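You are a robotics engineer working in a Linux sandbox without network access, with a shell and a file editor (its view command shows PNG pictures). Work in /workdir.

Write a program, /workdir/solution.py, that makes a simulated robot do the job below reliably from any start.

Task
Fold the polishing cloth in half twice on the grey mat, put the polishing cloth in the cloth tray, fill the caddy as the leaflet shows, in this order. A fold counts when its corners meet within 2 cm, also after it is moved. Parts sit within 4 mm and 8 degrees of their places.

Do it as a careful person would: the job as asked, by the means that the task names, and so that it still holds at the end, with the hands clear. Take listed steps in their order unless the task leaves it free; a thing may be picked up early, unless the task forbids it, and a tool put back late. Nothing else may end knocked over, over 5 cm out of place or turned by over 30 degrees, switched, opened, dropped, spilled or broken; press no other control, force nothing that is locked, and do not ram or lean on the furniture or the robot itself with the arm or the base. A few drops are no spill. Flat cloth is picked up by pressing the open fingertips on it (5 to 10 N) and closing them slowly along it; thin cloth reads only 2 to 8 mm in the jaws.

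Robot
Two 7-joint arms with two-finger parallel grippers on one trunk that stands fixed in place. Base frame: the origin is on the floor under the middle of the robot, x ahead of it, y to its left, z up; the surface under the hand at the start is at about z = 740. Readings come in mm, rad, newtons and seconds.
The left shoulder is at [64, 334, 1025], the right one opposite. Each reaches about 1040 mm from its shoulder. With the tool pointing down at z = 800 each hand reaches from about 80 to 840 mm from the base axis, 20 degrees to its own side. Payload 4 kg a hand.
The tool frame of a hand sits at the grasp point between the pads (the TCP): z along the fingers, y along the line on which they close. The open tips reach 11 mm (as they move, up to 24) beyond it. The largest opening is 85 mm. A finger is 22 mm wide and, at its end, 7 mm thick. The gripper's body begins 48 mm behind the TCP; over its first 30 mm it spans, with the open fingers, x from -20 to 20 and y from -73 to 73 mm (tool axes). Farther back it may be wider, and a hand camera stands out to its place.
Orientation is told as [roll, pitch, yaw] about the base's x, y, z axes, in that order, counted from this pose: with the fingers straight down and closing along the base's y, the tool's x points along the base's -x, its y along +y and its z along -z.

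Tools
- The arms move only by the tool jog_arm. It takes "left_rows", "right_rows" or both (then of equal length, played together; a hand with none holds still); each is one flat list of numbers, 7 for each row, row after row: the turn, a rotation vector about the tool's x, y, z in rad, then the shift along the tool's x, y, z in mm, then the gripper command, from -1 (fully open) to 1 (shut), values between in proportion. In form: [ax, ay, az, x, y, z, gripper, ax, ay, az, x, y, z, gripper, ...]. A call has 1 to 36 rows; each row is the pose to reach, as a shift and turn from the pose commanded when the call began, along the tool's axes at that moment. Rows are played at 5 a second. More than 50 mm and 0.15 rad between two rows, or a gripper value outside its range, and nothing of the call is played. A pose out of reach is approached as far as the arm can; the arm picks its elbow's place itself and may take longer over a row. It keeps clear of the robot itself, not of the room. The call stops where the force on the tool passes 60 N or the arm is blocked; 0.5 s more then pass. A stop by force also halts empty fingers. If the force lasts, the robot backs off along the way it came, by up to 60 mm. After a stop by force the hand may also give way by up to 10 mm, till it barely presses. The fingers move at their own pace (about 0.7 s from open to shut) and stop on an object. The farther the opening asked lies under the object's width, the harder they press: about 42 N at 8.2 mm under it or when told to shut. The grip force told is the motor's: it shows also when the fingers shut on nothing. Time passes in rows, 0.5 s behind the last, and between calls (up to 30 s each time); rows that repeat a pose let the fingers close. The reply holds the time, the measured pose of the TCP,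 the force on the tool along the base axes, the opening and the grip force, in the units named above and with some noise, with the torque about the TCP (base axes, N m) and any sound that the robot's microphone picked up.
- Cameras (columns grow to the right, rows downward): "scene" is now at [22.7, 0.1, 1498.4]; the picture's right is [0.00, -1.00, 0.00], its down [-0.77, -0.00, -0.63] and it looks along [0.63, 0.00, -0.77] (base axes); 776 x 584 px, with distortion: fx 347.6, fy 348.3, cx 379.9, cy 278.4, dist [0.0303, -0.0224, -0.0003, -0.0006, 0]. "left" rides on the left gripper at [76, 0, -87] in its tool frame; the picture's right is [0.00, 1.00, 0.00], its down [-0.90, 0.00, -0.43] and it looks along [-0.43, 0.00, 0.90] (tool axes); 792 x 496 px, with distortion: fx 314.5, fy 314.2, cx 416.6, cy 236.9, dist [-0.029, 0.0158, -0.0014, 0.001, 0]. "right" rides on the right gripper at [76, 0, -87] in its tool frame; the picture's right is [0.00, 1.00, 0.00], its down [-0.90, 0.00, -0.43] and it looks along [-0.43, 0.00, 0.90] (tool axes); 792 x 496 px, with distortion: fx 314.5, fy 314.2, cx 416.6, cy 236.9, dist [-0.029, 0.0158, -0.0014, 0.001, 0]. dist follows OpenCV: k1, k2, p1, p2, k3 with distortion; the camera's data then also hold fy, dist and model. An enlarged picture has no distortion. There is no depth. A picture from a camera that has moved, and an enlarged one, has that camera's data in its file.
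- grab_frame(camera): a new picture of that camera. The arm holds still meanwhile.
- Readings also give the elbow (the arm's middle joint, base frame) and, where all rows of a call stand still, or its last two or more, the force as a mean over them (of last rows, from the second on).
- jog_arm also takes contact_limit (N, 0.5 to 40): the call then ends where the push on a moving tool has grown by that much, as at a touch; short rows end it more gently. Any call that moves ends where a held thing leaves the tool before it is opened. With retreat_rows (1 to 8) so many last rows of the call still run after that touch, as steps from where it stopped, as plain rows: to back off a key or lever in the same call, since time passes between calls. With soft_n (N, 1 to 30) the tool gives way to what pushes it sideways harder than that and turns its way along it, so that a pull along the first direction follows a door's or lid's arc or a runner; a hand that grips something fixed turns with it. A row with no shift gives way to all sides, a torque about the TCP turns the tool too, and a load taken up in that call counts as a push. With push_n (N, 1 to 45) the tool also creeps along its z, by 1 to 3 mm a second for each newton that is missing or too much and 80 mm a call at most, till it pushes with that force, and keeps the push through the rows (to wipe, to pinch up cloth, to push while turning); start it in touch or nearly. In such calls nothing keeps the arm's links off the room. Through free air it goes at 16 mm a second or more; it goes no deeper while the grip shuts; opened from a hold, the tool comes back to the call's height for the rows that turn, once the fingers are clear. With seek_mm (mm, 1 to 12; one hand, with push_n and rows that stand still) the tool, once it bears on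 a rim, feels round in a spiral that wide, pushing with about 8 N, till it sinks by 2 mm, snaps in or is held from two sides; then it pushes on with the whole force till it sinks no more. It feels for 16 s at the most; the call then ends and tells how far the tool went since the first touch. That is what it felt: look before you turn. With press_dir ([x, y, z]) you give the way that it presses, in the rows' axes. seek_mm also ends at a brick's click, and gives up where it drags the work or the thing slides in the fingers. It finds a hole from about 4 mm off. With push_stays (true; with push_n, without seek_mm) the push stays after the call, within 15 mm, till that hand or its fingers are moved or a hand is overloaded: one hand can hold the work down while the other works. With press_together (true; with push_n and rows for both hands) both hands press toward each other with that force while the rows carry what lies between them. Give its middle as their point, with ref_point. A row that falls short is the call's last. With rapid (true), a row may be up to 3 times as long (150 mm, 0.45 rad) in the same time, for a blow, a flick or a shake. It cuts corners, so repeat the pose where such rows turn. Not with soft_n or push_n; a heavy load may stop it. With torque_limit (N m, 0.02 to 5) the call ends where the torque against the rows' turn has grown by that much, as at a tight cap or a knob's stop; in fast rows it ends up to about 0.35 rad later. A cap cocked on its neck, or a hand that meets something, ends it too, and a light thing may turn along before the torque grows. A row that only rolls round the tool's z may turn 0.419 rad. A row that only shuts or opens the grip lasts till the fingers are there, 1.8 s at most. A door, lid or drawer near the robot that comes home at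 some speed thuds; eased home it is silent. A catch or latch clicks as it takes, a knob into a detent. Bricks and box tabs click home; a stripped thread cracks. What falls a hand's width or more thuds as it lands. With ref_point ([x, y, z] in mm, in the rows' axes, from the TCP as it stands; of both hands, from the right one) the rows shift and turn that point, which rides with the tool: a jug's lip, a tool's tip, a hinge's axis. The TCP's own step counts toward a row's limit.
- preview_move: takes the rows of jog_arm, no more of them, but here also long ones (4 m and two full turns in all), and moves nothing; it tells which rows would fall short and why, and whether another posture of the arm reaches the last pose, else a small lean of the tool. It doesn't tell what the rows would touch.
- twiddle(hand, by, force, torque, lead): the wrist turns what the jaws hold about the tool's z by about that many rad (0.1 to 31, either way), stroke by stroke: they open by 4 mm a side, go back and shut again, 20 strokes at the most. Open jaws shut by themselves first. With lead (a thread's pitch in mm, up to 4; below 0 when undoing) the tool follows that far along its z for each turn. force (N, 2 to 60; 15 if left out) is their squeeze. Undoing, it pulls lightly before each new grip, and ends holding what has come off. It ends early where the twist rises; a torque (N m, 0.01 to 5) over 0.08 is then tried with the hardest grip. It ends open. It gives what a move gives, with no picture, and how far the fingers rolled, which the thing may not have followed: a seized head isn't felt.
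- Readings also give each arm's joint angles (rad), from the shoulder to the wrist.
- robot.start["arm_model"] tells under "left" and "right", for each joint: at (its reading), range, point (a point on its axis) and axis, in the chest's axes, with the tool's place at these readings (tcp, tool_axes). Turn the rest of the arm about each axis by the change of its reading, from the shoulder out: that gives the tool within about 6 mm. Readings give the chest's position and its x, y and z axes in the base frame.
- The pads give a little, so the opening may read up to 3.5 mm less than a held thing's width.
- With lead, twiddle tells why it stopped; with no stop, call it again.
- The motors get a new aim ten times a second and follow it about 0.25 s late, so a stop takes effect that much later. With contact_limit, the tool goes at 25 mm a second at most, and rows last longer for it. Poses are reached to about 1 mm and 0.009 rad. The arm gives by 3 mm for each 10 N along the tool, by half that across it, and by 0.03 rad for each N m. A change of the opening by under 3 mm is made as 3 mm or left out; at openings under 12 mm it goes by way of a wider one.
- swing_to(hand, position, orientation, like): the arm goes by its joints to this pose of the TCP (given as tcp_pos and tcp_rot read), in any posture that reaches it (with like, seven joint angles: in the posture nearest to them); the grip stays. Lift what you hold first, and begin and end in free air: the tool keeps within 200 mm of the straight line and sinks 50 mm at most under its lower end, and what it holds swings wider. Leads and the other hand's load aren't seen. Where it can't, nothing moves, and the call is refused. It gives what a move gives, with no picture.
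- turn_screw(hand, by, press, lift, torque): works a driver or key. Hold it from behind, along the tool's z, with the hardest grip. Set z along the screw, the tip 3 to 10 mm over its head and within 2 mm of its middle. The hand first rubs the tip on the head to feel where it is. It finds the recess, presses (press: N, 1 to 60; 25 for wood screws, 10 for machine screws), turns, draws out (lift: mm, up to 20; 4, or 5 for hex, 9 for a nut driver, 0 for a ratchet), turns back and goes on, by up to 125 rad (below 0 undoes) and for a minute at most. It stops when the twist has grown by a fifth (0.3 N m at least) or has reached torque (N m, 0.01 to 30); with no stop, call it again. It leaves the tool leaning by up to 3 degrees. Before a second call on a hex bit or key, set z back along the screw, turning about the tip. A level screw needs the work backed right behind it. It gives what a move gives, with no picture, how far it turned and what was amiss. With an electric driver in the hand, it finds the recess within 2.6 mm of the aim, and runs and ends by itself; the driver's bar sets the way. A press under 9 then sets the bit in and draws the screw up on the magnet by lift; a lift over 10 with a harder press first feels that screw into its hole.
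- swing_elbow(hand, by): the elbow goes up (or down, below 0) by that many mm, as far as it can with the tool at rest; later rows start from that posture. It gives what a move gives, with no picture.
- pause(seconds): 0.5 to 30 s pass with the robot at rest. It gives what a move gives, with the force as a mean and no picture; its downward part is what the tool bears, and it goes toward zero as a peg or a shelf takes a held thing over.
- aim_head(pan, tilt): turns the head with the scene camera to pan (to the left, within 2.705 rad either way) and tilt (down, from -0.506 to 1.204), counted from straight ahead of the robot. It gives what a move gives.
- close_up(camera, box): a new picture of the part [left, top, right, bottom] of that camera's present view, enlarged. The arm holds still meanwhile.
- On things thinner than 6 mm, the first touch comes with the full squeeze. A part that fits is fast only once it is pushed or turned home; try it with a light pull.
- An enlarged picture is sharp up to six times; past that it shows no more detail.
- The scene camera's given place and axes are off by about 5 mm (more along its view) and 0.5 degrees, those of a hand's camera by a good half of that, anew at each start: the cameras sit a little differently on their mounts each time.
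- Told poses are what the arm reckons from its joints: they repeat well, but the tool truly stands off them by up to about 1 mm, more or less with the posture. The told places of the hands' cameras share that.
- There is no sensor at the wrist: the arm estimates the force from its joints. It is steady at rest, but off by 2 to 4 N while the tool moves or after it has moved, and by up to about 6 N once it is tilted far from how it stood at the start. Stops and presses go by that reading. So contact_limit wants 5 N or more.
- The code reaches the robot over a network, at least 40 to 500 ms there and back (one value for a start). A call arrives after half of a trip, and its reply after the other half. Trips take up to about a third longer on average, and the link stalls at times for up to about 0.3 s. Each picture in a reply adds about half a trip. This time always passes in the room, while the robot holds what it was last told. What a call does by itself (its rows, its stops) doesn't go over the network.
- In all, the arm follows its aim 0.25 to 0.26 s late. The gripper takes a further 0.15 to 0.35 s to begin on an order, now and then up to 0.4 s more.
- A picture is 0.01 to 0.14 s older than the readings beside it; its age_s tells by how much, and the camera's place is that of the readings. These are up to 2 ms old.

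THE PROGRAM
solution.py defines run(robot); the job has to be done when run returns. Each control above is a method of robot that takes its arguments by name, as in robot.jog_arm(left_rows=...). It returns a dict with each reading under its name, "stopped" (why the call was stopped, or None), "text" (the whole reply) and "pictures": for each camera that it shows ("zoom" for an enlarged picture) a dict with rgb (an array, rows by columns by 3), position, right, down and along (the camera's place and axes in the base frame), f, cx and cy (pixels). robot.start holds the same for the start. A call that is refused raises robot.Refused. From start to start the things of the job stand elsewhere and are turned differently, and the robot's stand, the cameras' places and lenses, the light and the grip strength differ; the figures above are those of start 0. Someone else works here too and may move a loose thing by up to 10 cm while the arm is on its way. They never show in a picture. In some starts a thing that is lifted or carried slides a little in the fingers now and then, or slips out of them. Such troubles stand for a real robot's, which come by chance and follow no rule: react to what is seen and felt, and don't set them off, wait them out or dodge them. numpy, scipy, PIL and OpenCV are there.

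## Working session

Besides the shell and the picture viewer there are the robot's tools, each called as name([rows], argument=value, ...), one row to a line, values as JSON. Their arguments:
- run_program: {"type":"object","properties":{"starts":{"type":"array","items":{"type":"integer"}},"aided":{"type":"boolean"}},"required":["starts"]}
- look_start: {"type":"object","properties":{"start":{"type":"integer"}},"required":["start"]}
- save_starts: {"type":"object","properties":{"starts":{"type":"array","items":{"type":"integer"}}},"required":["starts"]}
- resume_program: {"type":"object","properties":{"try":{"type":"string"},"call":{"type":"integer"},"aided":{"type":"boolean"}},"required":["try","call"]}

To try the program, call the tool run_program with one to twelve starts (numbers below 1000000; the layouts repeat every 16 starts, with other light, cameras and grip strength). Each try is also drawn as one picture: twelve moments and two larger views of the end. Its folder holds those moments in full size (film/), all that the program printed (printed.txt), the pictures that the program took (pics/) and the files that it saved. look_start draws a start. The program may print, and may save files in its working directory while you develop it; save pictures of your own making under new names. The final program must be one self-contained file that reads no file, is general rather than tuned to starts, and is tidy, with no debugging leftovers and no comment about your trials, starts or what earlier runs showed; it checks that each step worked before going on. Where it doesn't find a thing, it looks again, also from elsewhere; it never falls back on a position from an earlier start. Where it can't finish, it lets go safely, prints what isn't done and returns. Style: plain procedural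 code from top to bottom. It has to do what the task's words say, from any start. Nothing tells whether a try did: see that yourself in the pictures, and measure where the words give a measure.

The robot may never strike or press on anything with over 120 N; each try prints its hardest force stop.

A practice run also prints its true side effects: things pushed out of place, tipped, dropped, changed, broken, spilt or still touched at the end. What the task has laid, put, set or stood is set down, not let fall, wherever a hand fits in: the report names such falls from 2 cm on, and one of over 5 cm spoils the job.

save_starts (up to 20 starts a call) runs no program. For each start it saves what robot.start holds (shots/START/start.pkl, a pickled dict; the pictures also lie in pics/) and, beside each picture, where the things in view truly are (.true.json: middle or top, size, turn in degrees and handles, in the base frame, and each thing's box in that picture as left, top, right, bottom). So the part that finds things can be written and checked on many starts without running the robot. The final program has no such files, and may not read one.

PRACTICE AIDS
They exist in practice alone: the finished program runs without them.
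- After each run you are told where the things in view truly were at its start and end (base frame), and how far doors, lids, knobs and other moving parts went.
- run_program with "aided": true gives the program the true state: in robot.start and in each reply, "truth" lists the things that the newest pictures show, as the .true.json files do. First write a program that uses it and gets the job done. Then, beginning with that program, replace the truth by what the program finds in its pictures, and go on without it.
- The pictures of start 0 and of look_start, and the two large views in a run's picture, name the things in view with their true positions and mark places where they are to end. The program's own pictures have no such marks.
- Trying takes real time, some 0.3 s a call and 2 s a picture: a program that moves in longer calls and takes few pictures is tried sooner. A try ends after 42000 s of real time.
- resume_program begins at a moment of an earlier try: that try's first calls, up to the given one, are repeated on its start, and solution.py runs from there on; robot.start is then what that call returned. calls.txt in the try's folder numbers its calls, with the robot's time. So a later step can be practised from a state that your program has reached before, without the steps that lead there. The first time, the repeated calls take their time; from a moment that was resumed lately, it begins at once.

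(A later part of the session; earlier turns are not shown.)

```bash
cd /workdir && cat src/g_cloth.py
```

```text
# ---------------------------------------------------------------- room for the cloth

def spot(ahead, left, up=0.0):
    """A place counted from where the middle of the cloth's near edge is to lie."""
    return state["origin"] + vec(ahead, left, up)


def intrusion(spheres, depth, half_width):
    """How far these balls reach into a patch of the folding area."""
    ahead, left, _ = (spheres[:, :3] - state["origin"]).T
    return np.max(np.minimum(depth - ahead, left + half_width) + spheres[:, 3])


def in_the_way(name, foot, axis, half_width):
    """Whether a part lies in the folding area, or stands where the hand over it would knock it."""
    return intrusion(part_spheres(name, foot, axis), 370, 255 if axis[2] > 0.9 else half_width) > 0


def off_rim(p):
    """How far a place is outside the tray's rim; below zero inside it."""
    return np.abs(level(p - state["tray"]) @ spin(Z, state["tray turn"])).max() - TRAY[0] / 2


def ground(p):
    """The point of the mat, or of the tray's bottom, under a place."""
    return level(p, TABLE + 4 * (off_rim(p) < 0))


def find_tray_again():
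    tray = find_tray(look("scene", state["tray"], 330))
    need(tray is not None, "the tray is not to be seen")
    state["tray"], state["tray turn"] = tray


def move_away(name, room, half_width):
    """Set a part down outside the folding area, with that much room round it."""
    standing = state["parts"][name][1][2] > 0.9 or name != "lens brush"
    goals = [place for p in free_spots(name, lambda p: p[1] < spot(0, -200)[1])
             for place in ([(p, Z)] if standing else [lying(name, *p[:2], turn) for turn in (np.pi, -np.pi / 2)])]
    others = obstacles(name)
    goals = [(foot, axis) for foot, axis in goals if on_mat(foot, 15) and on_mat(foot + 125 * axis, 15)
             and not in_the_way(name, foot, axis, half_width) and distance(part_spheres(name, foot, axis), others) > room]
    _, goal = best_goal(name, goals[:12])
    need(goal, f"there is no place to put the {name}")
    shift_part(name, *goal)


def make_room(half_width):
    """Choose the folding area, to the right of the tray, and move out of it whatever is in the way."""
    for _ in range(8):
        survey()
        find_tray_again()
        edge = state["tray"][1] - TRAY[0] / 2 * (1 + abs(np.sin(state["tray turn"])))
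        state["origin"] = vec(np.clip(395, state["front"] + 55, state["front"] + 120), min(edge - 207, state["wall"] + 530), TABLE)
        name = next((name for name, place in state["parts"].items() if in_the_way(name, *place, half_width)), None)
        middle, angle = state["caddy"]
        caddy = caddy_spheres(middle, angle)
        blocks = intrusion(caddy, 150, 160) > 0
        shifts = sorted((vec(x, -y, 0) for x in range(0, 200, 10) for y in range(0, 160, 10)), key=norm)
        shifts = [shift for patch in [(200, 197)] + [(162, 172)] * bool(blocks) for shift in shifts if intrusion(caddy + [*shift, 0], *patch) < 0]
        if intrusion(caddy, 190, 185) > 0 and shift_caddy(shifts):
            continue
        if name:
            move_away(name, 15, half_width)
        elif blocks and state["parts"]:
            name = min(state["parts"], key=lambda name: distance(part_spheres(name, *state["parts"][name]), caddy))
            move_away(name, 60, half_width)
        else:
            return


def return_caddy():
    """Carry the caddy back if it had to make way for the cloth."""
    for _ in range(3):
        if norm(state["caddy shift"]) > 35:
            survey()
            shift_caddy([-share * state["caddy shift"] for share in (1, 0.8, 0.6)])


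# ---------------------------------------------------------------- seeing the cloth

def cloth_outline(centre, radius):
    """The outline of the cloth as the head sees it against the mat, with a point for each mm or so."""
    view = look("scene", centre, radius)
    cells = grid(state["front"] + np.arange(-2, 520), state["wall"] + np.arange(40, MAT[1] + 40), TABLE + 2)
    yellow = np.pad(evidence(view, "yellow")[1:-1, 1:-1], 1, constant_values=-1)
    if "lens brush" in state["parts"]:
        foot, axis = state["parts"]["lens brush"]
        handle = project(view, foot + rings([(-4, 12), (90, 12)]) @ axes_along(axis).T)
        cv2.fillConvexPoly(yellow, cv2.convexHull(handle.astype(np.int32)), -1)
    mask = cv2.morphologyEx((sample(view, yellow, cells) > 0).astype(np.uint8), cv2.MORPH_CLOSE, np.ones((3, 3)))
    contours = [c for c in cv2.findContours(mask, cv2.RETR_EXTERNAL, cv2.CHAIN_APPROX_NONE)[0] if cv2.contourArea(c) > 3000]
    need(contours, "the cloth is not to be seen")
    columns, rows = max(contours, key=cv2.contourArea)[:, 0].T
    note('truth', true_corners() - state['origin'] if TRUTH else 0) #dbg
    return level(cells[0, 0], TABLE) + np.column_stack([rows, columns, 0 * rows])


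def tip_toward(outline, way):
    """The cloth's farthest point that way, and the way into the cloth from there."""
    points = np.roll(outline, -np.argmax(outline @ way), axis=0)
    inward = unit(unit(points[35:70].mean(axis=0) - points[0]) + unit(points[-70:-35].mean(axis=0) - points[0]) - 0.3 * unit(way))
    return points[0], inward


def corner_toward(outline, way):
    """The cloth's corner that way, and how far in mm it is from a flat, square one."""
    points = np.roll(outline, -np.argmax(outline @ way), axis=0)[:, :2].astype(np.float32)
    lines = [cv2.fitLine(side, cv2.DIST_HUBER, 0, 0.01, 0.01)[:, 0] for side in (points[18:85], points[-85:-18])]
    normals = np.array([(line[1], -line[0]) for line in lines])
    meeting = np.linalg.lstsq(normals, [normal @ line[2:] for normal, line in zip(normals, lines)], rcond=None)[0]
    gaps = np.linalg.norm(points - meeting, axis=1)
    return level(points[gaps.argmin()], TABLE), gaps.min() + 25 * abs(normals[0] @ normals[1])


def near_edge(outline):
    """The cloth's near corners by hand, the ways along that edge (leftward) and off it, and the worst flaw in mm."""
    found = {hand: corner_toward(outline, SIDE[hand] * Y - X) for hand in HANDS}
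    corners = {hand: found[hand][0] for hand in HANDS}
    along = unit(corners["left"] - corners["right"])
    flaws = [flaw for _, flaw in found.values()] + [abs(norm(corners["left"] - corners["right"]) - CLOTH) / 2]
    note('edge', *[c - state['origin'] for c in corners.values()], np.array(flaws)) #dbg
    return corners, along, np.cross(along, Z), max(flaws)


def edge_scores(shade, on_cloth, faint):
    """For each cell, how well a layer's edge runs from there to the last column, with no other edge in the rows beyond it."""
    along, across = np.meshgrid(np.arange(-6, 7), np.arange(-6, 7))
    steps = []
    for slope in (0, -0.4, 0.4, -0.8, 0.8):
        u, w = np.array([across - slope * along, along + slope * across]) / np.hypot(1, slope)
        kernel = u * (np.exp(-u ** 2) - 0.085 * np.exp(-u ** 2 / 6)) * np.exp(-w ** 2 / 12)
        step = cv2.filter2D(shade, -1, 2 * kernel / np.abs(kernel).sum())
        steps.append(np.maximum(step, -0.4 * step) * (1 - 0.3 * abs(slope)))
    edge = np.clip((np.max(steps, axis=0) - faint) / (2 * faint), 0, 1) * on_cloth
    beyond = np.maximum.accumulate((edge * (np.argmax(steps, axis=0) < 3))[::-1])[::-1]
    scores = edge - 0.3 - 0.8 * np.pad(beyond[6:], ((0, 6), (0, 0)))
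    for column in range(scores.shape[1] - 2, -1, -1):
        scores[:, column] += np.maximum(scores[:, column + 1], ndimage.maximum_filter1d(scores[:, column + 1], 3) - 0.22)
    return scores


def corner_cells(corner, side, height):
    """Points half a mm apart round a near corner; rows and columns both run into the cloth."""
    inside = np.arange(-40, 68, 0.5)
    return corner + grid(inside, -side * inside, height)


def is_cloth(view, cells):
    return sample(view, ((np.abs(view["hue"] - 48) < 20) & (view["saturation"] > 0.17)).astype(np.float32), cells) > 0.5


def top_corner(views, corner, side, layers):
    """Where the two edges of the top layer meet, as a steep and a flat view agree on it.

    A curled corner looks blunt; its tip lies midway between the two shoulders.
    """
    cells, rises = corner_cells(corner, side, 3 * layers - 1), np.arange(-4, 6 * layers - 3)
    scores = np.zeros(cells.shape[:2]) - np.abs(rises - 2)[:, None, None]
    for view, faint, weight in zip(views, (0.015, 0.025), (0.6, 1)):
        cloth, pixels = is_cloth(view, cells), project(view, cells)
        need(cloth.mean() > 0.1, "the cloth's corner is not to be seen")
        shade = sample(view, np.log(cv2.GaussianBlur(view["rgb"][..., :2].mean(axis=2, dtype=np.float32), (0, 0), 0.7) + 6), cells)
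        shade = np.where(cloth, shade, np.minimum(shade, np.median(shade[cloth]) - 0.5))
        shown = ndimage.maximum_filter(cloth, 3) & np.all((pixels > 2) & (pixels + 3 < view["rgb"].shape[1::-1]), axis=-1)
        wedge = np.where(shown, edge_scores(shade, shown, faint) + edge_scores(shade.T, shown.T, faint).T, -500)
        sight = cells[108, 108] - view["place"]
        parallax = 2 * sight[:2] * (1, -side) / sight[2]
        scores += [weight * ndimage.shift(ndimage.maximum_filter(wedge, 3), rise * parallax, order=0, cval=-500) for rise in rises]
    rise, row, column = np.unravel_index(np.argmax(scores), scores.shape)
    rows, columns = np.indices(cells.shape[:2])
    nearby = np.where(np.hypot(rows - row, columns - column) < 50, scores.max(axis=0) + 0.3 * (rows + columns), -np.inf)
    shoulders = [np.argmax(nearby + bias * (rows - columns)) for bias in (0.7, -0.7)]
    return cells.reshape(-1, 3)[shoulders].mean(axis=0) + rises[rise] * Z


def lowest_corner(view, corner, side, top):
    """The corner that shows from under the top one near where it is expected; if none does, it lies hidden."""
    cells, inward = corner_cells(corner, side, 1.5), vec(1, -side, 0)
    cloth = ndimage.binary_opening(is_cloth(view, cells), np.ones((3, 3)))
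    labels = ndimage.label(cloth)[0]
    cloth = labels == np.argmax(np.bincount(labels[cloth], minlength=1))
    points = cells[cloth & (cv2.GaussianBlur(cloth.astype(np.float32), (0, 0), 5) < 0.4)]
    covered = unproject(view, project(view, top), corner[2] + 1.5)
    points = points[(np.linalg.norm(points - corner, axis=1) < 22) & (np.linalg.norm(points - covered, axis=1) > 5)]
    if len(points):
        return ground(points[np.argmin(points @ inward)] - 1.5 * inward)
    return corner + inward * np.maximum(inward * (top - corner), 0)


def has_flap(corner):
    """Whether an edge runs across the folded cloth whose near right corner lies there."""
    view, cells = look("scene", corner + vec(80, 80, 0), 130), corner + grid(np.arange(-15, 180), np.arange(-15, 180), 6)
    inner = ndimage.binary_erosion(ndimage.binary_fill_holes(is_cloth(view, cells)), iterations=38)
    steps = ndimage.gaussian_gradient_magnitude(sample(view, np.log(view["value"]), cells), 1)
    note('flap', int(np.sum(steps[inner] > 0.03))) #dbg
    return np.sum(steps[inner] > 0.03) > 300


# ---------------------------------------------------------------- handling the cloth

def slant(hand, inward, forward=0.0):
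    """The tool closing along x, with its camera outward and its fingers pointing inward and forward."""
    return pointed(pointed(upright(SIDE[hand] * Y), -SIDE[hand] * Y, inward), X, forward)


def closing_along(hand, way):
    """The tool straight down and closing that way, with its camera outward or away from the robot."""
    side = np.cross(Z, way)
    return upright(side * np.sign(side @ (X + 1.5 * SIDE[hand] * Y)))


def within_reach(hand, place):
    return norm(level(place - SHOULDER[hand])) < 735


def step_aside(*hands):
    """Take the hands up and out to their own sides."""
    ways = {}
    for hand in hands:
        p = state["aim"][hand][0]
        ways[hand] = [(level(p, max(p[2], 860)),), (spot(20, SIDE[hand] * 300, 190), upright(X), 30)]
    need(move(ways, step=48), "a hand was stopped on its way")


def kept_clear(p, R):
    """The waypoint that has the shut fingertips at p, with the tool set more upright if it would touch something."""
    def room(waypoint):
        own = hand_spheres(0)
        own[:, :3] = waypoint[0] + own[:, :3] @ waypoint[1].T
        return min(distance(own[8:], obstacles()), 12)

    lean = np.cross(R[:, 2], -Z)
    return max((tips_at(p, spin(lean, share * np.arcsin(norm(lean))) @ R) for share in (0, 0.25, 0.5, 0.75, 1)), key=room)


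def sweep(grips, layers, tilt):
    """Pin the cloth with one finger and sweep its edge against that finger with the other, which is tilted down a little."""
    press = 2 + 0.8 * (layers > 1)
    above, down, shut = {}, {}, {}
    for hand, (edge, inward, bite) in grips.items():
        spare = next((spare for spare in (10 + 2 * layers, 9) if abs(off_rim(edge - spare * inward)) > 13), 6)
        R, gap = closing_along(hand, inward), bite + spare
        stretch = level(edge + bite * inward - SHOULDER[hand])
        lean = np.clip((norm(stretch) - 705) / 250, 0.15 * (OTHER[hand] in state["pinching"] and R[0, 0] > 0.95), 0.2)
        R = pointed(pointed(R, inward, tilt), R[:, 0], lean * np.sign(stretch @ R[:, 0]))

        def at(opening, height=0):
            up = height - press + 10 * lean + (opening / 2 + 7) * tilt
            return tips_at(ground(edge) + (bite - opening / 2) * inward + up * Z, R, opening)
        above[hand], down[hand] = [at(gap, 100)] * bool(norm(tips(hand) - edge) > 60) + [at(gap, 26)], at(gap)
        shut[hand] = [at(opening) for opening in np.linspace(gap, 0, 7)[1:]]
    need(move(above, step=48), "a hand was stopped on its way to the cloth")
    move(down, step=6, hold=1, contact_limit=22)
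    need(all(tips(hand)[2] < ground(tips(hand))[2] + 14 for hand in grips), "a finger met something on its way to the cloth")
    note('F', *[state['now'][hand + '_wrist_force'][2] for hand in grips]) #dbg
    move(shut, hold=2)
    note('W', layers, *[width(hand) for hand in grips]) #dbg


def pinch(grips, layers=1, least=1.35, most=OPEN):
    """Take hold of the cloth; a grip is a point of its edge, the way into it and how far in to pin it.

    A hand that gets too little tries again farther in; one that gets a wad, which lets layers slip, bites less.
    """
    need(layers > 1 or all(clear_of_rim(edge, inward) for edge, inward, _ in grips.values()), "the cloth lies against the tray")
    for more, least, most in ((0, least, most), (0.015, least, most), (0.03, 0.9, OPEN)):
        sweep(grips, layers, more + (0.012 if layers == 1 else 0.07))
        state["pinching"].update({hand: bite for hand, (_, _, bite) in grips.items() if least <= width(hand) <= most})
        grips = {hand: (edge, inward, bite + (6 / layers if width(hand) < least else -3))
                 for hand, (edge, inward, bite) in grips.items() if hand not in state["pinching"]}
        if not grips:
            return
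        move({hand: [(state["aim"][hand][0] + 3 * Z, None, 24), (state["aim"][hand][0] + 20 * Z,)] for hand in grips}, step=10)
    raise Failed("the fingers can't get hold of the cloth")
< truncated lines 278-463 >
...(span, drag=30 * by_edge)
    corners, along, _, flaw = near_edge(outline)
    open_wide = span < 310 and along[1] > 0.9 and flaw < 20
    if by_edge and along[1] > 0.9 and flaw < (45 if span > 275 or all(state["by corner"].values()) else 12):
        if min(corner[0] for corner in corners.values()) < spot(16, 0)[0]:
            outline, flat = straighten(span, outline, tolerance)
            if flat:
                return outline
            open_wide = True
    if open_wide and all(fingers_fit(tip, inward) for tip, inward, _ in near_tips(outline).values()):
        take_near_corners(span)
    else:
        take_lowest_tip(span, outline)
    return None


def spread():
    """Lay the cloth out flat, whatever state it is in, and keep hold of its far corners. Returns its outline.

    Whichever way a cloth hangs, its lowest point is a corner. So each hand in turn takes the lowest point,
    till they hold the two ends of one edge. A hand that loses its grip takes a new one in the next round.
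    """
    for rounds in range(10):
        try:
            if (outline := open_out(11 + max(rounds - 3, 0))) is not None:
                return outline
        except Failed as trouble:
            note('LOST', trouble, list(state['pinching'])) #dbg
            need(len(state["pinching"]) < 2, str(trouble))
    raise Failed("the cloth won't lie flat")


def edge_axes(corners):
    """The ways along the near edge (leftward) and off it."""
    along = unit(corners["left"] - corners["right"])
    return along, np.cross(along, Z)


def fold_once(outline):
    """Bring the far corners, which the hands hold, back onto the near ones, and return these.

    The lower half turns a little as the fold rolls over it, so the aim is taken again just before the end.
    """
    def ways(steps):
        along, back = edge_axes(corners)
        middle = (corners["left"] + corners["right"]) / 2 - 2 * along
        return {hand: [(middle + (insets[hand] + ahead) * back + SIDE[hand] * (span / 2 + 5 * share) * along + up * Z,
                        Rotation.from_rotvec(turns[hand] * share).as_matrix() @ firsts[hand]) for ahead, up, share in steps] for hand in HANDS}

    corners, along, back, _ = near_edge(outline)
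    tag('flat') #dbg
    span = np.clip(norm(tips("left") - tips("right")), 262, 285)
    insets = {hand: np.interp(width(hand), (1.9, 2.3), (28, 17)) for hand in HANDS}
    firsts = {hand: state["aim"][hand][1] for hand in HANDS}
    turns = {hand: turn_between(firsts[hand], pointed(closing_along(hand, back - SIDE[hand] * along), 0.1 * back - SIDE[hand] * along, 0.25))
             for hand in HANDS}
    if not succeeds(carry, ways(((217, 78, 0), (167, 105, 0.1), (117, 110, 0.3), (62, 80, 0.6), (36, 52, 0.78))), step=30, hold=1):
        need(all(tips(hand)[0] < corners[hand][0] + 120 for hand in HANDS), "the cloth slipped")
    outline = cloth_outline(spot(60, 0), 200)
    for hand in HANDS:
        moved = outline[np.argmax(outline @ (SIDE[hand] * along - back))]
        note('moved', hand, moved - corners[hand], state['pinching'].get(hand)) #dbg
        if norm(moved - corners[hand]) < 35:
            corners[hand] = moved
    move({hand: [kept_clear(p, R) for p, R in way] for hand, way in ways(((14, 33, 0.9), (0, 10, 1))).items()}, step=20, hold=1)
    release(*HANDS)
    return corners


def finger_way(hand, places, layers, heights):
    """Waypoints for the shut fingertips, straight down, at these heights over that many layers of cloth."""
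    R = upright(state["aim"][hand][1][:, 0])
    return [tips_at(ground(place) + (2 * layers + up) * Z, R) for place, up in zip(places, heights)]


def pat(places, layers):
    """Tip over what stands up at the top layer's rim and press it flat; a place is a point of the rim and the way in."""
    def way(insides, heights):
        return {hand: finger_way(hand, place + np.outer(insides, inward), layers, heights) for hand, (place, inward) in places.items()}

    need(move(way((42, 42), (60, 25)), step=48), "a hand was stopped on its way to the cloth")
    move(way((40, 12, 8, 8), (13, 11, 6, -3.5)), step=10, hold=1)
    note('F', *[state['now'][hand + '_wrist_force'][2] for hand in places]) #dbg
    move(way((8, 8), (15, 50)))


def rub(strokes, layers, press=2.0):
    """Draw the top layer along with the shut fingertips; a stroke is a place and a shift. Short ones are left out."""
    def way(shares, heights):
        return {hand: finger_way(hand, place + np.outer(shares, shift), layers, heights) for hand, (place, shift) in strokes.items()}

    strokes = {hand: stroke for hand, stroke in strokes.items() if norm(stroke[1]) > 3.5}
    if strokes:
        note('rub', *[x for hand, (p, s) in strokes.items() for x in (hand, p - state['origin'], s)]) #dbg
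        need(move(way((0, 0), (70, 30)), step=48), "a hand was stopped on its way to the cloth")
        move(way((0, 0, 0, 1), (10, -press, -press, -press)), step=8, hold=1)
        note('F', *[state['now'][hand + '_wrist_force'][2] for hand in strokes]) #dbg
        move(way((1, 1), (15, 60)), step=45)


def peek(places, layers):
    """Look aslant at near corners of the cloth; a place is a corner and its side. Returns where the top layer's and the lowest lie."""
    views, seen = {hand: [] for hand in places}, {}
    for out, up, tip in ((65, 180, 0), (125, 150, 0.12)):
        ways, centres = {}, {}
        for hand, (corner, side) in places.items():
            outward, centres[hand] = heading(2.1 * side), corner + vec(12, -8 * side, 2 * layers)
            R = pointed(upright(outward), -outward, tip)
            ways[hand] = (centres[hand] + out * outward + up * Z - R @ state["cameras"][hand]["place"], R, OPEN)
        need(move(ways, step=48, hold=1), "a hand was stopped on its way")
        for hand in places:
            views[hand].append(look(hand, centres[hand], 58))
    for hand, (corner, side) in places.items():
        top = top_corner(views[hand], corner, side, layers)
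        seen[hand] = ground(top), lowest_corner(views[hand][0], corner, side, top)
        peeked(hand, corner, side, layers, top, seen[hand][1]) #dbg
    return seen


def match_corners(corners):
    """Rub the top layer till its corners lie on the two below. Returns the lower two, and how far to the right the top layer lies."""
    along, back = edge_axes(corners)
    inward = {hand: unit(back - SIDE[hand] * along) for hand in HANDS}
    pat({hand: (corners[hand], inward[hand]) for hand in HANDS}, 2)
    for tries in range(6):
        seen = peek({hand: (corners[hand], SIDE[hand]) for hand in HANDS}, 2)
        tops, corners = ({hand: seen[hand][layer] for hand in HANDS} for layer in (0, 1))
        errors = {hand: corners[hand] + 3 * inward[hand] - 4 * along - tops[hand] for hand in HANDS}
        note('errors', *errors.values()) #dbg
        need(max(map(norm, errors.values())) < 60, "the first fold is far out")
        left, right = (errors[hand] @ along for hand in HANDS)
        aside, stretch = (left + right) / 2, max(left - right - 8, 0) / 2
        if max(abs(aside), stretch, *(abs(error @ back) for error in errors.values())) < 4.5 + 1.5 * tries:
            return corners, aside + 4
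        behind = {hand: max(errors[hand] @ back, 0) * back for hand in HANDS}
        outward = {hand: 1.2 * max(SIDE[hand] * aside + stretch, 0) * SIDE[hand] * along + min(errors[hand] @ back, 0) * back for hand in HANDS}
        rub({hand: (tops[hand] + 110 * back - 22 * SIDE[hand] * along, 1.3 * behind[hand]) for hand in HANDS}, 2)
        rub({hand: (tops[hand] + behind[hand] + 36 * inward[hand], outward[hand]) for hand in HANDS}, 2)
    raise Failed("the corners of the first fold won't meet")


def left_behind():
    """Whether the lower layer still lies on the mat where the right hand has lifted the cloth's end."""
    view = look("right", tips("right"), 95)
    cells = level(tips("right"), TABLE + 1) + grid(np.arange(-35, -5), np.arange(26, 38), 0)
    note('behind', np.mean(sample(view, evidence(view, "yellow"), cells) > 0), true_corners() - tips('right') if TRUTH else 0) #dbg
    return np.mean(sample(view, evidence(view, "yellow"), cells) > 0) > 0.5


def fold_again(corners, beyond, bite):
    """Take the left end of the doubled cloth with both hands and turn it over onto the right end, like a page, or that far beyond.

    Returns whether the hands had both layers; if not, they have put the end back.
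    """
    along, back = edge_axes(corners)
    step_aside(*HANDS)
    outline = cloth_outline(spot(80, 0), 200)

    def rim(end, ahead):
        points = outline[np.abs((outline - corners[end]) @ back - ahead) < 6]
        need(len(points), "the cloth is not where it was")
        return corners[end] + ahead * back + SIDE[end] * np.max(SIDE[end] * (points - corners[end]) @ along) * along

    depth = np.max(((outline - corners["left"]) @ back)[(corners["left"] - outline) @ along < 60], initial=0) - 7
    note('depth', depth, beyond) #dbg
    need(130 < depth < 180, "the first fold is not in half")
    pinch({"left": (rim("left", depth - 14), -along, 40)}, layers=2)
    carry({"left": [(tips("left") + 14 * Z, pointed(pointed(upright(back), -back, 0.2), -along, 0.9))]})
    pinch({"right": (rim("left", 64), -along, bite)}, layers=2, least=3, most=8.5)
    starts = {hand: (tips(hand), state["aim"][hand][1]) for hand in HANDS}
    ends = {"left": rim("right", depth - 16) + (state["pinching"]["left"] + 4 - beyond) * along + 2 * Z,
            "right": corners["right"] + 60 * back + ((corners["left"] - tips("right")) @ along + 11 - beyond) * along}
    short = (norm(level(ends["left"] - SHOULDER["left"])) - 690) / 290
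    lasts = {"left": pointed(pointed(upright(back), back, np.clip(short / 2, -0.1, 0.2)), -along, max(short + 0.1, 0.64)),
             "right": pointed(pointed(upright(back), back, np.clip(short / 2, 0, 0.15)), along, 0.36)}

    def ways(steps):
        return {hand: [(level(p, TABLE) + share * (ends[hand] - level(p, TABLE)) + up * Z,
                        Rotation.from_rotvec(turn_between(R, lasts[hand]) * share).as_matrix() @ R) for share, up in steps]
                for hand, (p, R) in starts.items()}

    carry(ways([(0.1, 38)]), step=30, hold=1)
    if left_behind():
        carry(ways([(0, 14)]), step=12)
        release("right")
        step_aside("right")
        release("left")
        return False
    carry(ways(((0.3, 74), (0.5, 90), (0.7, 76), (0.88, 45), (1, 17))), step=30, hold=1)
    look("right", tips("right"), 85); look("scene", tips("right"), 110); tag('landed') #dbg
    move({hand: (state["aim"][hand][0] + up * Z, None, 26) for hand, up in zip(HANDS, (6, 3))}, hold=1)
    look("right", tips("right"), 85); look("scene", tips("right"), 110); tag('opened') #dbg
    state["pinching"].clear()
    wiped = {hand: state["aim"][hand][0] - 46 * along - down * Z for hand, down in zip(HANDS, (2, 6))}
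    move({"left": [(wiped["left"],), (wiped["left"] + vec(0, 40, 60),)], "right": [(wiped["right"],), (wiped["right"] + 60 * Z,)]}, step=15)
    step_aside(*HANDS)
    need(not has_flap(corners["right"]), "a layer of the cloth flipped over")
    for ahead in (64, 14):
        pat({"right": (corners["right"] + ahead * back, along)}, 4)
    return True


def match_top_corner(hand, corner, along, beyond):
    """Rub the uppermost of the four corners onto the lowest, or that far beyond it."""
    back = np.cross(along, Z)
    diagonal = unit(along + back)
    for tries in range(6):
        top, lowest = peek({hand: (corner, -1)}, 4)[hand]
        if tries == 0 and off_rim(corner) < 0:
            corner = lowest
        error = corner + 2 * back - beyond * along - top
        note('error', error) #dbg
        need(norm(error) < 60, "the second fold is far out")
        if norm(error) < 5 + 1.5 * tries:
            return
        inward, press = max(error @ along, 0) * along + max(error @ back, 0) * back, 2 + 0.6 * tries
        rub({hand: (top + 100 * unit(inward) + 25 * diagonal, 1.2 * inward)}, 4, press)
        if error @ along < -10 and tries % 2:
            rub({hand: (top + 125 * back + 22 * along, (error @ along) * along)}, 4, press)
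        else:
            rub({hand: (top + inward + 30 * diagonal, 1.1 * (error - inward))}, 4, press)
        pat({hand: (corner, diagonal)}, 4)
    raise Failed("the corners of the second fold won't meet")


def folded_outline():
    """Look at the tray and the cloth with the hands out of the way, and check that the cloth is a square of half its size."""
    step_aside(*HANDS)
    need(move({"left": (spot(-20, 480, 200),)}), "a hand was stopped on its way")
    find_tray_again()
    outline = cloth_outline(spot(80, 130), 280)
    sides = cv2.minAreaRect(outline[:, :2].astype(np.float32))[1]
    note('square', np.array(sides), max(map(off_rim, outline)), min(map(off_rim, outline))) #dbg
    need(all(0.44 < side / CLOTH < 0.62 for side in sides), "the cloth has come unfolded")
    return outline


def draw_into_tray(outline):
    """Take the folded cloth by its last crease and draw it over the rim into the tray."""
    far, near = (corner_toward(outline, Y + side * X)[0] for side in (1, -1))
    crease = outline[np.argmin(np.linalg.norm(outline - (far + near) / 2 + 5 * X, axis=1))]
    pinch({"left": (crease, np.cross(unit(far - near), Z), 28)}, layers=3)
    left = heading(state["tray turn"] + np.pi / 2)
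    R, end = pointed(closing_along("left", left), -left, 0.5), state["tray"] + 67 * left
    way = [tips("left") + vec(20, 10, 30), end - 190 * left + 70 * Z, end - 60 * left + 70 * Z, end + 20 * Z]
    carry({"left": [(p, R) for p in way]}, step=25, hold=1)
    release("left")


def put_in_tray():
    """Move the folded cloth into the tray and see that its corners still meet there."""
    for _ in range(4):
        outline = folded_outline()
        if max(map(off_rim, outline)) < 0:
            match_top_corner("left", ground(corner_toward(outline, -X - Y)[0]), heading(state["tray turn"] + np.pi / 2), -2)
            need(max(map(off_rim, folded_outline())) < 0, "the cloth lies on the tray's rim")
            return
        need(min(map(off_rim, outline)) > 10, "the cloth lies on the tray's rim")
        if not succeeds(draw_into_tray, outline):
            free_hands()
    raise Failed("the cloth won't go into the tray")


def fold_cloth():
    """Spread the cloth, fold it twice and put it in the tray."""
    if not succeeds(attempt, make_room, 215, tries=3):
        attempt(make_room, 180)
    note('origin', state['origin'], state['front']) #dbg
    corners = fold_once(spread())
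    for bite in (41, 44, 47):
        corners, aside = match_corners(corners)
        tag('once') #dbg
        beyond = np.clip(1.5 * aside - 3, -3, 8)
        if fold_again(corners, beyond, bite):
            break
    else:
        raise Failed("the fingers can't get hold of both layers")
    match_top_corner("right", corners["right"], edge_axes(corners)[0], beyond)
    tag('twice') #dbg
    put_in_tray()
    tag('tray') #dbg
```

```bash
cd /workdir && sed -n 276,466p src/g_cloth.py
```

```text
        move({hand: [(state["aim"][hand][0] + 3 * Z, None, 24), (state["aim"][hand][0] + 20 * Z,)] for hand in grips}, step=10)
    raise Failed("the fingers can't get hold of the cloth")


def pinch_tips(found):
    """Pinch tips of the cloth (place, way in, flaw), and note which hands have got a clean corner."""
    pinch({hand: (tip, inward, 32) for hand, (tip, inward, _) in found.items()})
    state["by corner"].update({hand: flaw < 14 and width(hand) < 3.6 for hand, (_, _, flaw) in found.items()})


def release(*hands):
    """Open the fingers a little and draw them up without dragging the cloth."""
    move({hand: (state["aim"][hand][0] + 3 * Z, None, 24) for hand in hands}, hold=1)
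    ways = {}
    for hand in hands:
        p, R = state["aim"][hand]
        ways[hand] = [(p + 25 * Z - 8 * level(R[:, 2]), None, 36), (p + 70 * Z - 20 * level(R[:, 2]),)]
        state["pinching"].pop(hand, None)
    move(ways, step=20)


def carry(ways, **options):
    """Move the fingertips that pinch the cloth through these places and rotations."""
    arrived = move({hand: [kept_clear(p, R) for p, R in way] for hand, way in ways.items()}, **options)
    state["pinching"] = {hand: bite for hand, bite in state["pinching"].items() if width(hand) > 0.7}
    need(all(hand in state["pinching"] for hand in ways), "the cloth slipped")
    need(arrived or "contact_limit" in options, "a hand was stopped as it carried the cloth")


def carry_abreast(span, way, aside=0.0, **options):
    """Carry the cloth with the hands side by side; the way is a list of (ahead, up, slant)."""
    carry({hand: [(spot(ahead, aside + SIDE[hand] * span / 2, up), slant(hand, inward, inward / 5 + max(spot(ahead, 0)[0] - 680, 0) / 400))
                  for ahead, up, inward in way] for hand in HANDS}, **options)


def lay_out(span, aside=0.0, drag=0.0):
    """Lay the hanging cloth down away from the robot, so that its lowest part is nearest, and look at it."""
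    if span > 330:
        carry_abreast(span, [(-20, 235, 0.5), (40, 175, 0.3), (155, 85, 0.15)], step=30)
        carry_abreast(span - 15, [(190, 62, 0.12)])
    else:
        carry_abreast(span, [(-20 - drag, 298, 0.6), (85 - drag, 205, 0.6), (225 - drag, 80, 0.3), (262, 52, 0.3)], aside, step=30)
    return cloth_outline(spot(110, 0), 230)


def straighten(span, outline, tolerance):
    """Lay the cloth, held by two corners, down anew till its near edge lies straight and centred. Returns its outline and whether it does."""
    aside = 0.0
    for tries in range(3):
        corners, along, _, flaw = near_edge(outline)
        off_centre = (corners["left"] + corners["right"])[1] / 2 - spot(0, 0)[1]
        if flaw < tolerance + 2 * tries and -15 < off_centre < 8 and along[1] > 0.99:
            return outline, True
        if tries < 2:
            aside = np.clip(aside - off_centre * (flaw < 16), -40, 40)
            carry_abreast(span, [(105, 260, 0.6), (55, 335, 0.6), (-20, 335, 0.6)], aside, hold=4)
            outline = lay_out(span, aside, 55)
    return outline, False


def take_near_side():
    """Pinch the cloth as it lies: its nearest tip with the right hand, its edge near the leftmost tip with the left."""
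    step_aside(*HANDS)
    outline = cloth_outline(spot(150, 40), 400)
    near, inward = tip_toward(outline, -X - 0.5 * Y)
    left = tip_toward(outline, Y)[0]
    along = unit(left - near)
    back = np.cross(along, Z)
    side = outline[np.abs((left - outline) @ along - 55) < 2]
    pinch({"right": (near, inward, 33)})
    carry({"right": [(tips("right") + 8 * Z, pointed(state["aim"]["right"][1], Y - 0.5 * X, 0.3))]})
    pinch({"left": (side[np.argmin(side @ back)], back, 38)})


def hang(taut):
    """Lift the cloth by both grips and, if asked, draw them apart till it is taut. Returns their distance."""
    span = min(norm(tips("left") - tips("right")), 380)
    carry_abreast(span, [(110, 150, 0.3), (90, 340, 0.6), (-20, 365, 0.6)], hold=1 if taut else 4)
    if taut:
        carry_abreast(min(span + 120, 410), [(-20, 365, 0.6)], step=2.2, contact_limit=5)
        note('taut', span, norm(tips("left") - tips("right")), state['now']['left_wrist_force'], state['now']['right_wrist_force']) #dbg
        span = norm(tips("left") - tips("right")) - 5
        carry_abreast(span, [(-20, 365, 0.6)], hold=4)
    return span


def trail(hand):
    """Let the cloth hang from one hand and lay it down so that its lowest part lies near the other. Returns its outline."""
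    step_aside(OTHER[hand])
    carry({hand: [(spot(ahead, SIDE[hand] * out, up), slant(hand, inward, inward / 5))
                  for ahead, out, up, inward in ((150, 110, 220, 0.45), (20, 40, 365, 0.6), (0, 20, 365, 0.6), (0, 20, 365, 0.6),
                                                 (90, 70, 240, 0.6), (230, 170, 55, 0.6))]}, step=30)
    return cloth_outline(spot(110, 0), 230)


def can_take(hand, tip, inward):
    """Whether this hand gets at a tip of the cloth while the other holds its far side."""
    ahead, left, _ = tip - state["origin"]
    return -SIDE[hand] * left < min(120, 150 - 1.2 * ahead) and within_reach(hand, tip + 32 * inward)


def clear_of_rim(edge, inward):
    """Whether the fingers can pinch the cloth's edge here without the tray's rim between or under them."""
    outer, inner = off_rim(edge - 16 * inward), off_rim(edge + 36 * inward)
    return outer * inner > 0 and min(abs(outer + 2), abs(inner + 2)) > 10


def fingers_fit(tip, inward):
    """Whether the open fingers can come down on either side of this tip of the cloth."""
    outer, inner = tip - 16 * inward, tip + 36 * inward
    fingers = np.array([[*p + up * Z, radius] for p in (outer, inner) for up, radius in ((12, 14), (60, 25), (110, 55))])
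    return distance(fingers, obstacles()) > 0 and min(outer[0], inner[0]) > state["front"] + 4 and clear_of_rim(tip, inward)


def best_tip(outline, angles, cost):
    """Of the cloth's tips in these directions, the cheapest that is like a corner. Returns it, the way in and its flaw."""
    options = [(*tip_toward(outline, heading(angle)), corner_toward(outline, heading(angle))[1]) for angle in angles]
    return min(options, key=lambda option: min(option[2], 60) + cost(*option[:2]) + 100 * (not fingers_fit(*option[:2])))


def lowest_tip(hand, outline):
    """The corner that hung lowest and now lies nearest, for this hand to take."""
    return best_tip(outline, np.pi + np.linspace(-0.8, 0.8, 5), lambda tip, inward: tip[0] / 4 + 25 * (not can_take(hand, tip, inward)))


def take_any_tip():
    """Pinch a tip of the cloth wherever it has come to lie, and lift it."""
    def cost(tip, inward):
        missed = sum(norm(tip - earlier) < 25 for earlier in state["tips tried"])
        return norm(tip - spot(100, 0)) / 10 + 60 * missed + 200 * (not any(within_reach(hand, tip + 32 * inward) for hand in HANDS))

    for hand in HANDS:
        park(hand)
    tip, inward, flaw = best_tip(cloth_outline(spot(150, 60), 420), np.arange(16) * np.pi / 8, cost)
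    hand = "left" if tip[1] > 0 else "right"
    state["tips tried"].append(tip)
    step_aside(*HANDS)
    pinch_tips({hand: (tip, inward, flaw)})
    carry({hand: [(tips(hand) + 110 * Z, state["aim"][hand][1])]})


def take_with_both_hands():
    """Give each free hand a grip on the cloth. Returns whether the grips will bear a pull."""
    if "tips tried" not in state:
        state["tips tried"], state["by corner"] = [], dict.fromkeys(HANDS, False)
        take_near_side()
        return False
    if not state["pinching"]:
        take_any_tip()
    for hand in HANDS:
        if hand not in state["pinching"]:
            pinch_tips({hand: lowest_tip(hand, trail(OTHER[hand]))})
    return True


def near_tips(outline):
    """For each hand, the near corner on its side, the way into the cloth there and the corner's flaw."""
    corners, along, back, _ = near_edge(outline)
    return {hand: (corners[hand], unit(back - SIDE[hand] * along), corner_toward(outline, SIDE[hand] * Y - X)[1]) for hand in HANDS}


def take_near_corners(span):
    """Lay the open cloth down and take it anew by its near corners."""
    carry_abreast(span, [(235, 36, 0.2)])
    release(*HANDS)
    step_aside(*HANDS)
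    pinch_tips(near_tips(cloth_outline(spot(110, 0), 230)))


def take_lowest_tip(span, outline):
    """Let go with the hand that has held longer and, if it gets there, pinch the cloth's lowest tip with it."""
    hand = next(iter(state["pinching"]))
    if state["by corner"][hand] and not can_take(hand, *lowest_tip(hand, outline)[:2]):
        hand = OTHER[hand]
    if span <= 330:
        carry_abreast(span, [(240, 48, 0.6)])
    release(hand)
    tip, inward, flaw = lowest_tip(hand, outline)
    note('tip', hand, tip - state['origin'], inward, flaw) #dbg
    if can_take(hand, tip, inward):
        pinch_tips({hand: (tip, inward, flaw)})


def open_out(tolerance):
    """Hang the cloth from both hands and lay it out. Returns its outline if it lies flat; if not, takes a better grip."""
    span = hang(take_with_both_hands())
    by_edge = 255 < span < 308
    outline = lay_out(span, drag=30 * by_edge)
    corners, along, _, flaw = near_edge(outline)
    open_wide = span < 310 and along[1] > 0.9 and flaw < 20
    if by_edge and along[1] > 0.9 and flaw < (45 if span > 275 or all(state["by corner"].values()) else 12):
```

```bash
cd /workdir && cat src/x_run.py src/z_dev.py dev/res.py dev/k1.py
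```

```text
# ---------------------------------------------------------------- the job

def note_start(robot):
    """Take in the first readings."""
    start = robot.start
    state.update(robot=robot, now=start, arms=start["arm_model"], gap=dict.fromkeys(HANDS, OPEN), held=None, pinching={},
                 parts={}, seated=set(), tried=[], cameras={}, fix=dict.fromkeys((*HANDS, "scene"), np.zeros(6)))
    state["aim"], state["caddy shift"] = {hand: pose(hand) for hand in HANDS}, np.zeros(3)
    for hand in HANDS:
        view, (p, R) = view_of(start["pictures"][hand]), pose(hand)
        state["cameras"][hand] = dict(view, place=R.T @ (view["place"] - p), axes=view["axes"] @ R)


def get_ready():
    """Bring the arms into a known posture, find the things and tune the cameras to the arms."""
    robot = state["robot"]
    robot.aim_head(pan=0, tilt=0.9)
    state["cameras"]["scene"] = view_of(robot.grab_frame(camera="scene")["pictures"]["scene"])
    move({"left": (vec(400, 300, 1020),), "right": (vec(430, -230, 1020),)})
    swing("left", vec(300, 420, 1000), upright(X))
    swing("right", vec(380, -260, 1000), upright(X))
    move({"right": (vec(215, -320, 1000),)}, hold=1)
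    view = look("scene", vec(560, -60, TABLE), 480)
    tray = find_tray(view)
    need(tray is not None, "the tray is not to be seen")
    state["tray"], state["tray turn"] = tray
    find_bounds(view, tray[0])
    note('bounds', state['front'], state['wall'], *state['leaflet']) #dbg
    survey()
    calibrate()


def calibrate():
    """Tune the hand cameras on the fingers, then the head's on where they see the tray and the caddy."""
    for _ in range(3):
        before = state["tray"], state["caddy"][0]
        R = pointed(upright(X), X, 0.5)
        travel("left", before[0] + vec(-105, 0, 220), R, OPEN)
        travel("right", vec(before[1][0] - 40, max(before[1][1], state["wall"] + 150), 950), R, OPEN)
        tuned = [calibrate_hand_camera(hand) for hand in HANDS]
        close = find_tray(look("left", before[0], 175)), find_caddy(look("right", before[1], 130))
        for hand in HANDS:
            park(hand)
        view = look("scene", (before[0] + before[1]) / 2, 380)
        seen = find_tray(view), find_caddy(view)
        need(seen[0] and seen[1], "the tray or the caddy is not to be seen")
        state["tray"], state["caddy"] = seen[0][0], seen[1]
        if all(tuned) and all(close) and all(norm(a[0] - b) < 4 for a, b in zip(seen, before)):
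            break
    else:
        raise Failed("the cameras can't be tuned")
    true, pixels = np.array([place for place, _ in close]), project(view, np.array([place for place, _ in seen]))
    doubt = vec(3, 3, 6, 0.005, 0.005, 0.005)
    state["fix"]["scene"] = doubt * least_squares(
        lambda q: np.append((project(corrected(view, q * doubt), true) - pixels) * 2, q), np.zeros(6)).x
    state["tray"], state["caddy"] = true[0], close[1]
    find_bounds(corrected(view, state["fix"]["scene"]), true[0])
    note('calib', true, state['fix']['scene'][:3], state['fix']['scene'][3:] * 1000, state['front'], state['wall']) #dbg


def succeeds(step, /, *arguments, **options):
    """Whether a step runs through without a mishap."""
    try:
        step(*arguments, **options)
    except (Failed, state["robot"].Refused) as trouble:
        note('FAILED', step.__name__, trouble) #dbg
        state["trouble"] = str(trouble)
        return False
    return True


def put_back():
    """Set the held part down on a free place of the mat."""
    name, foot, _ = state["held"]
    p, R = pose("right")
    move({"right": (p + 30 * Z,)}, step=15)
    drop = min(np.min(state["load"][:, :3] @ R[2] - state["load"][:, 3]), foot @ R[2])
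    poses = [(level(spot - turned @ foot, TABLE - drop), turned)
             for spot in free_spots(name, lambda place: True)[:6] for turned in (spin(Z, k * np.pi / 4) @ R for k in range(8))]
    set_down(name, *best_pose(poses, width("right") + 15, obstacles(), R, 70)[1:])


def free_hands():
    """After a mishap: set down what is held, open the jaws and lift the hands."""
    for hand in HANDS:
        state["aim"][hand] = pose(hand)
    if state["held"] and holds(state["held"][0]) and not succeeds(put_back) and state["held"]:
        move({"right": (level(pose("right")[0], TABLE),)}, step=10, contact_limit=6)
        state["aim"]["right"] = pose("right")
        let_go()
    state["held"] = None
    if state["pinching"]:
        places = {hand: tips(hand) - state["origin"] for hand in state["pinching"]}
        ways = {hand: kept_clear(spot(max(ahead, min(up, 220)), left * (0.7 if up > 150 else 1), min(up, 35)), state["aim"][hand][1])
                for hand, (ahead, left, up) in places.items()}
        succeeds(move, ways, step=20, contact_limit=10)
        release(*places)
    for hand in HANDS:
        p, R = state["aim"][hand]
        if p[2] < 860:
            move({hand: [(p + 2 * Z, None, min(width(hand) + 15, OPEN)), (p + 2 * Z,), (p + 90 * Z,)]}, step=20)


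def attempt(step, *arguments, tries=4):
    """Do a step, starting it afresh after a mishap."""
    for _ in range(tries):
        if succeeds(step, *arguments):
            return
        succeeds(free_hands)
    raise Failed(state["trouble"])


def fill_caddy():
    """Put the parts into their holes in the leaflet's order, looking after each at what is in."""
    for _ in range(8):
        survey()
        missing = [name for name in PARTS if name not in state["seated"]]
        if not missing:
            return
        fill_hole(missing[0])
    raise Failed(f"the {missing[0]} won't stay in its hole")


def run(robot):
    note_start(robot)
    steps = [("find the things", get_ready, 3), ("fold the cloth twice and put it in the tray", fold_cloth, 7),
             ("put the caddy back", return_caddy, 3), ("fill the caddy", fill_caddy, 12)]
    while steps and succeeds(attempt, steps[0][1], tries=steps[0][2]):
        del steps[0]
    if steps:
        print(f"Stopped because {state['trouble']}. Not done: {'; '.join(title for title, _, _ in steps)}.")
        if "origin" in state:
            succeeds(return_caddy)
            succeeds(free_hands)
    else:
        print("The cloth lies folded twice in the tray and the caddy is filled.")
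    for hand in HANDS:
        if "leaflet" in state and "caddy" in state:
            succeeds(park, hand)


# ---- dev only
import os, re, sys, pickle, time, traceback
say = print
LOG = []
def note(*a):
    def f(x):
        if isinstance(x, np.ndarray): return str(np.round(x, 2 if x.size and abs(x).max() < 7 else 0).tolist()).replace('.0,', ',').replace('.0]', ']').replace(' ', '')
        if isinstance(x, (float, np.floating)): return f'{x:.2f}'
        return str(x)
    with open('out.txt', 'a') as o: o.write(' '.join(f(x) for x in a) + '\n')
def variant():
    m = re.search(r'start(\d+)', os.getcwd()); return int(m.group(1)) // 16 if m else None
TRUTH = {}
def true_corners(): return np.array(TRUTH['polishing cloth']['own_corners'])
class Spy:
    def __init__(s, robot):
        s.r = robot; s.start = robot.start; s.Refused = robot.Refused; s.n = 0; s.t0 = time.time(); s.clock = 0
        for t in robot.start.get('truth', []): TRUTH[t['name']] = t
    def __getattr__(s, name):
        def call(**kw):
            if time.time() - s.t0 > globals().get('LIMIT', 1e9): raise TimeoutError
            who = '<'.join(f.name for f in traceback.extract_stack()[::-1][1:5] if f.name not in ('move', 'look', 'run', '<module>', '<listcomp>'))
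            try: r = getattr(s.r, name)(**kw)
            except s.Refused as e: note('REFUSED', name, who, e); raise
            s.n += 1; s.clock = r.get('clock', s.clock)
            for t in r.get('truth') or []: TRUTH[t['name']] = t
            e = dict(n=s.n, name=name, who=who, kw=kw, r={k: v for k, v in r.items() if k != 'pictures'}, aim=dict(state.get('aim', {})))
            e['state'] = pickle.dumps({k: v for k, v in state.items() if k not in ('robot', 'cameras', 'now')})
            for k, p in (r.get('pictures') or {}).items():
                e['pic'] = dict(p, rgb=cv2.imencode('.jpg', np.ascontiguousarray(p['rgb']), [1, 97, cv2.IMWRITE_JPEG_SAMPLING_FACTOR, cv2.IMWRITE_JPEG_SAMPLING_FACTOR_444])[1]); e['fix'] = dict(state.get('fix', {}))
            with open('log.pkl', 'ab') as o: pickle.dump(e, o)
            t = f'#{s.n} [{s.clock:.0f} {time.time()-s.t0:.0f}] {name[:5]} {who}'
            if 'left_tcp_pos' in r:
                for h in HANDS:
                    if h + '_rows' in kw or kw.get('hand') == h:
                        t += f" |{h[0]} {r[h+'_tcp_pos']} F{np.round(r[h+'_wrist_force']).astype(int).tolist()} w{r[h+'_gripper_width']} e{np.round(r[h+'_elbow']).astype(int).tolist()} j{np.min(JOINT_LIMIT-np.abs(r[h+'_joint angles'])):.2f}"
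                ex = [l for l in r['text'].split('\n') if l and not l.startswith(('clock', 'left_', 'right_', 'chest', 'head', 'left joints', 'right joints', 'truth'))]
                t += ' ' + ' '.join(ex)[:260]
            else: t += ' ' + kw.get('camera', '')
            note(t.replace(', ', ','))
            return r
        return call
main_run = globals().get('run')
def run(robot):
    try: (globals().get('experiment') or main_run)(Spy(robot))
    except Exception:
        note(traceback.format_exc()); say(traceback.format_exc()[-600:])
def snap(tag, c, r):
    look('scene', c, r)
    if TRUTH: note('K', tag, true_corners() - state['origin'], TRUTH['polishing cloth']['top_z'] - 740)
def tag(name):
    if not TRUTH: note('K', name); return
    k = true_corners(); note('K', name, k - state['origin'], TRUTH['polishing cloth']['top_z'] - 740, round(cdist(k, k).max(), 1))
    if name == 'flat':
        far = np.argsort(-k[:, 2] - k[:, 0])
        state['want'] = {s: [max(part, key=lambda i: s * k[i, 1]) for part in (far[:2], far[2:])] for s in (1, -1)}
    if name == 'tray': say('spread', round(cdist(k, k).max(), 1))
def peeked(hand, corner, side, layers, top, low):
    o = state['origin']; t = ''; w = None
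    if TRUTH:
        k = true_corners(); w = state['want'][side] if layers == 2 else (state['want'][1][1], state['want'][-1][1]); t = ('err', top - k[w[0]], (low - k[w[1]])[:2], 'mem', (corner - k[w[1]])[:2], 'rel', k - k[w[1]], list(map(int, w)), round(cdist(k, k).max()))
    note('P', hand[0], layers, top - o, (low - o)[:2], *t)
    with open('peeks.pkl', 'ab') as f: pickle.dump(dict(n=state['robot'].n, hand=hand, corner=corner, side=side, layers=layers, top=top, low=low, k=true_corners() if TRUTH else None, want=w), f)


def restore(robot, run, st, n):
    d = f'/workdir/runs/{run}_start{st}/'; L = []
    with open(d + 'log.pkl', 'rb') as f:
        while len(L) < n: L.append(pickle.load(f))
    S = pickle.load(open('/workdir/shots/5/start.pkl', 'rb')); now = robot.start
    if 'left_tcp_pos' not in now: now = [e['r'] for e in L if 'left_tcp_pos' in e['r']][-1]
    for e in L:
        for t in e['r'].get('truth') or []: TRUTH.setdefault('_', 0); TRUTH[t['name']] = t
    if 'state' in L[-1]: state.update(pickle.loads(L[-1]['state']))
    else:
        txt = open(d + 'out.txt').read(); F, W = map(float, re.search(r'calib .* (\S+) (\S+)\n', txt).groups())
        state.update(front=F, wall=W, origin=vec(*eval(re.search(r'origin (\S+)', txt).group(1))), parts={}, seated=set(), tried=[], held=None, pinching={},
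                     fix=[e['fix'] for e in L if 'fix' in e][-1], tray=vec(*eval(re.search(r'calib (\S+)', txt).group(1))[0]), arms=S['arm_model']); state['tray turn'] = 0.
    state.update(robot=robot, now=S, cameras={})
    for hand in HANDS:
        view, (p, R) = view_of(S['pictures'][hand]), pose(hand)
        state['cameras'][hand] = dict(view, place=R.T @ (view['place'] - p), axes=view['axes'] @ R)
    state['cameras']['scene'] = view_of(robot.grab_frame(camera='scene')['pictures']['scene'])
    state['now'] = now; state['aim'] = {h: pose(h) for h in HANDS}; state['gap'] = {}
    for h in HANDS: state['gap'][h] = (1 - [e['kw'][h + '_rows'][-1] for e in L if h + '_rows' in e['kw']][-1]) * OPEN / 2
def K(tag):
    look('scene', level(true_corners().mean(0), 745) + 30 * X, 60 + np.ptp(true_corners()[:, 1]) / 2.6); k = true_corners()
    note('K', tag, k - state['origin'], round(TRUTH['polishing cloth']['top_z'] - 740), *[round(state['now'][h + '_wrist_force'][2], 1) for h in HANDS]); return k

LIMIT = 70 * 60
def experiment(robot):
    note_start(robot); attempt(get_ready, tries=3)
    for k in range(2):
        if succeeds(fold_cloth) or robot.n > 130: break
        succeeds(free_hands)
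    print(state.get('trouble'))
```

resume_program(try="042_start1390", call=89, aided=true)

```text
start 1390: the program ran to its end; ended at 220 s after 29 calls; force stops 0; side effects: none; picture: runs/043_start1390/film.png
truly, at the start (base frame, mm): polishing cloth middle [563.0, -33.0, 759.0], its own corners [[649.0, -15.0, 743.0], [618.0, -108.0, 742.0], [484.0, -33.0, 741.0], [527.0, 87.0, 741.0]], 28% lying open; grey mat top [698.0, -85.0, 740.0], turned -90.0 degrees; tray top [568.0, 250.0, 744.0], turned -90.0 degrees; four-hole caddy middle [666.0, -343.0, 754.0], turned 112.0 degrees; cleaner bottle middle [579.0, -508.0, 796.0], turned 113.0 degrees; dust blower middle [503.0, -362.0, 804.0], turned 32.0 degrees; swab tube middle [458.0, -501.0, 782.0], turned 83.0 degrees; lens brush middle [427.0, -301.0, 748.0], turned 107.0 degrees; cloth tray middle [568.0, 250.0, 751.0], turned -90.0 degrees
truly, at the end (base frame, mm): polishing cloth middle [488.0, -159.0, 746.0], its own corners [[429.0, -234.0, 748.0], [415.0, -229.0, 746.0], [416.0, -227.0, 741.0], [459.0, -153.0, 759.0]], 25% lying open; grey mat top [698.0, -85.0, 740.0], turned -90.0 degrees; tray top [568.0, 250.0, 744.0], turned -90.0 degrees; four-hole caddy middle [666.0, -343.0, 754.0], turned 112.0 degrees; cleaner bottle middle [579.0, -508.0, 796.0], turned 113.0 degrees; dust blower middle [503.0, -362.0, 804.0], turned 32.0 degrees; swab tube middle [458.0, -501.0, 782.0], turned 83.0 degrees; lens brush middle [392.0, -363.0, 748.0], turned 90.0 degrees; cloth tray middle [568.0, 250.0, 751.0], turned -90.0 degrees; scrap tray middle [638.0, 480.0, 754.0], turned -90.0 degrees
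py", line 1971, in run
    try: (globals().get('experiment') or main_run)(Spy(robot))
         ~~~~~~~~~~~~~~~~~~~~~~~~~~~~~~~~~~~~~~~~~^^^^^^^^^^^^
  File "solution.py", line 1921, in experiment
    fold_again(corners, 5.28, 41); tag('patted')
    ~~~~~~~~~~^^^^^^^^^^^^^^^^^^^
  File "solution.py", line 1663, in fold_again
    need(not has_flap(corners["right"]), "a layer of the cloth flipped over")
    ~~~~^^^^^^^^^^^^^^^^^^^^^^^^^^^^^^^^^^^^^^^^^^^^^^^^^^^^^^^^^^^^^^^^^^^^^
  File "solution.py", line 66, in need
    raise Failed(trouble)
<run_path>.Failed: a layer of the cloth flipped over
```

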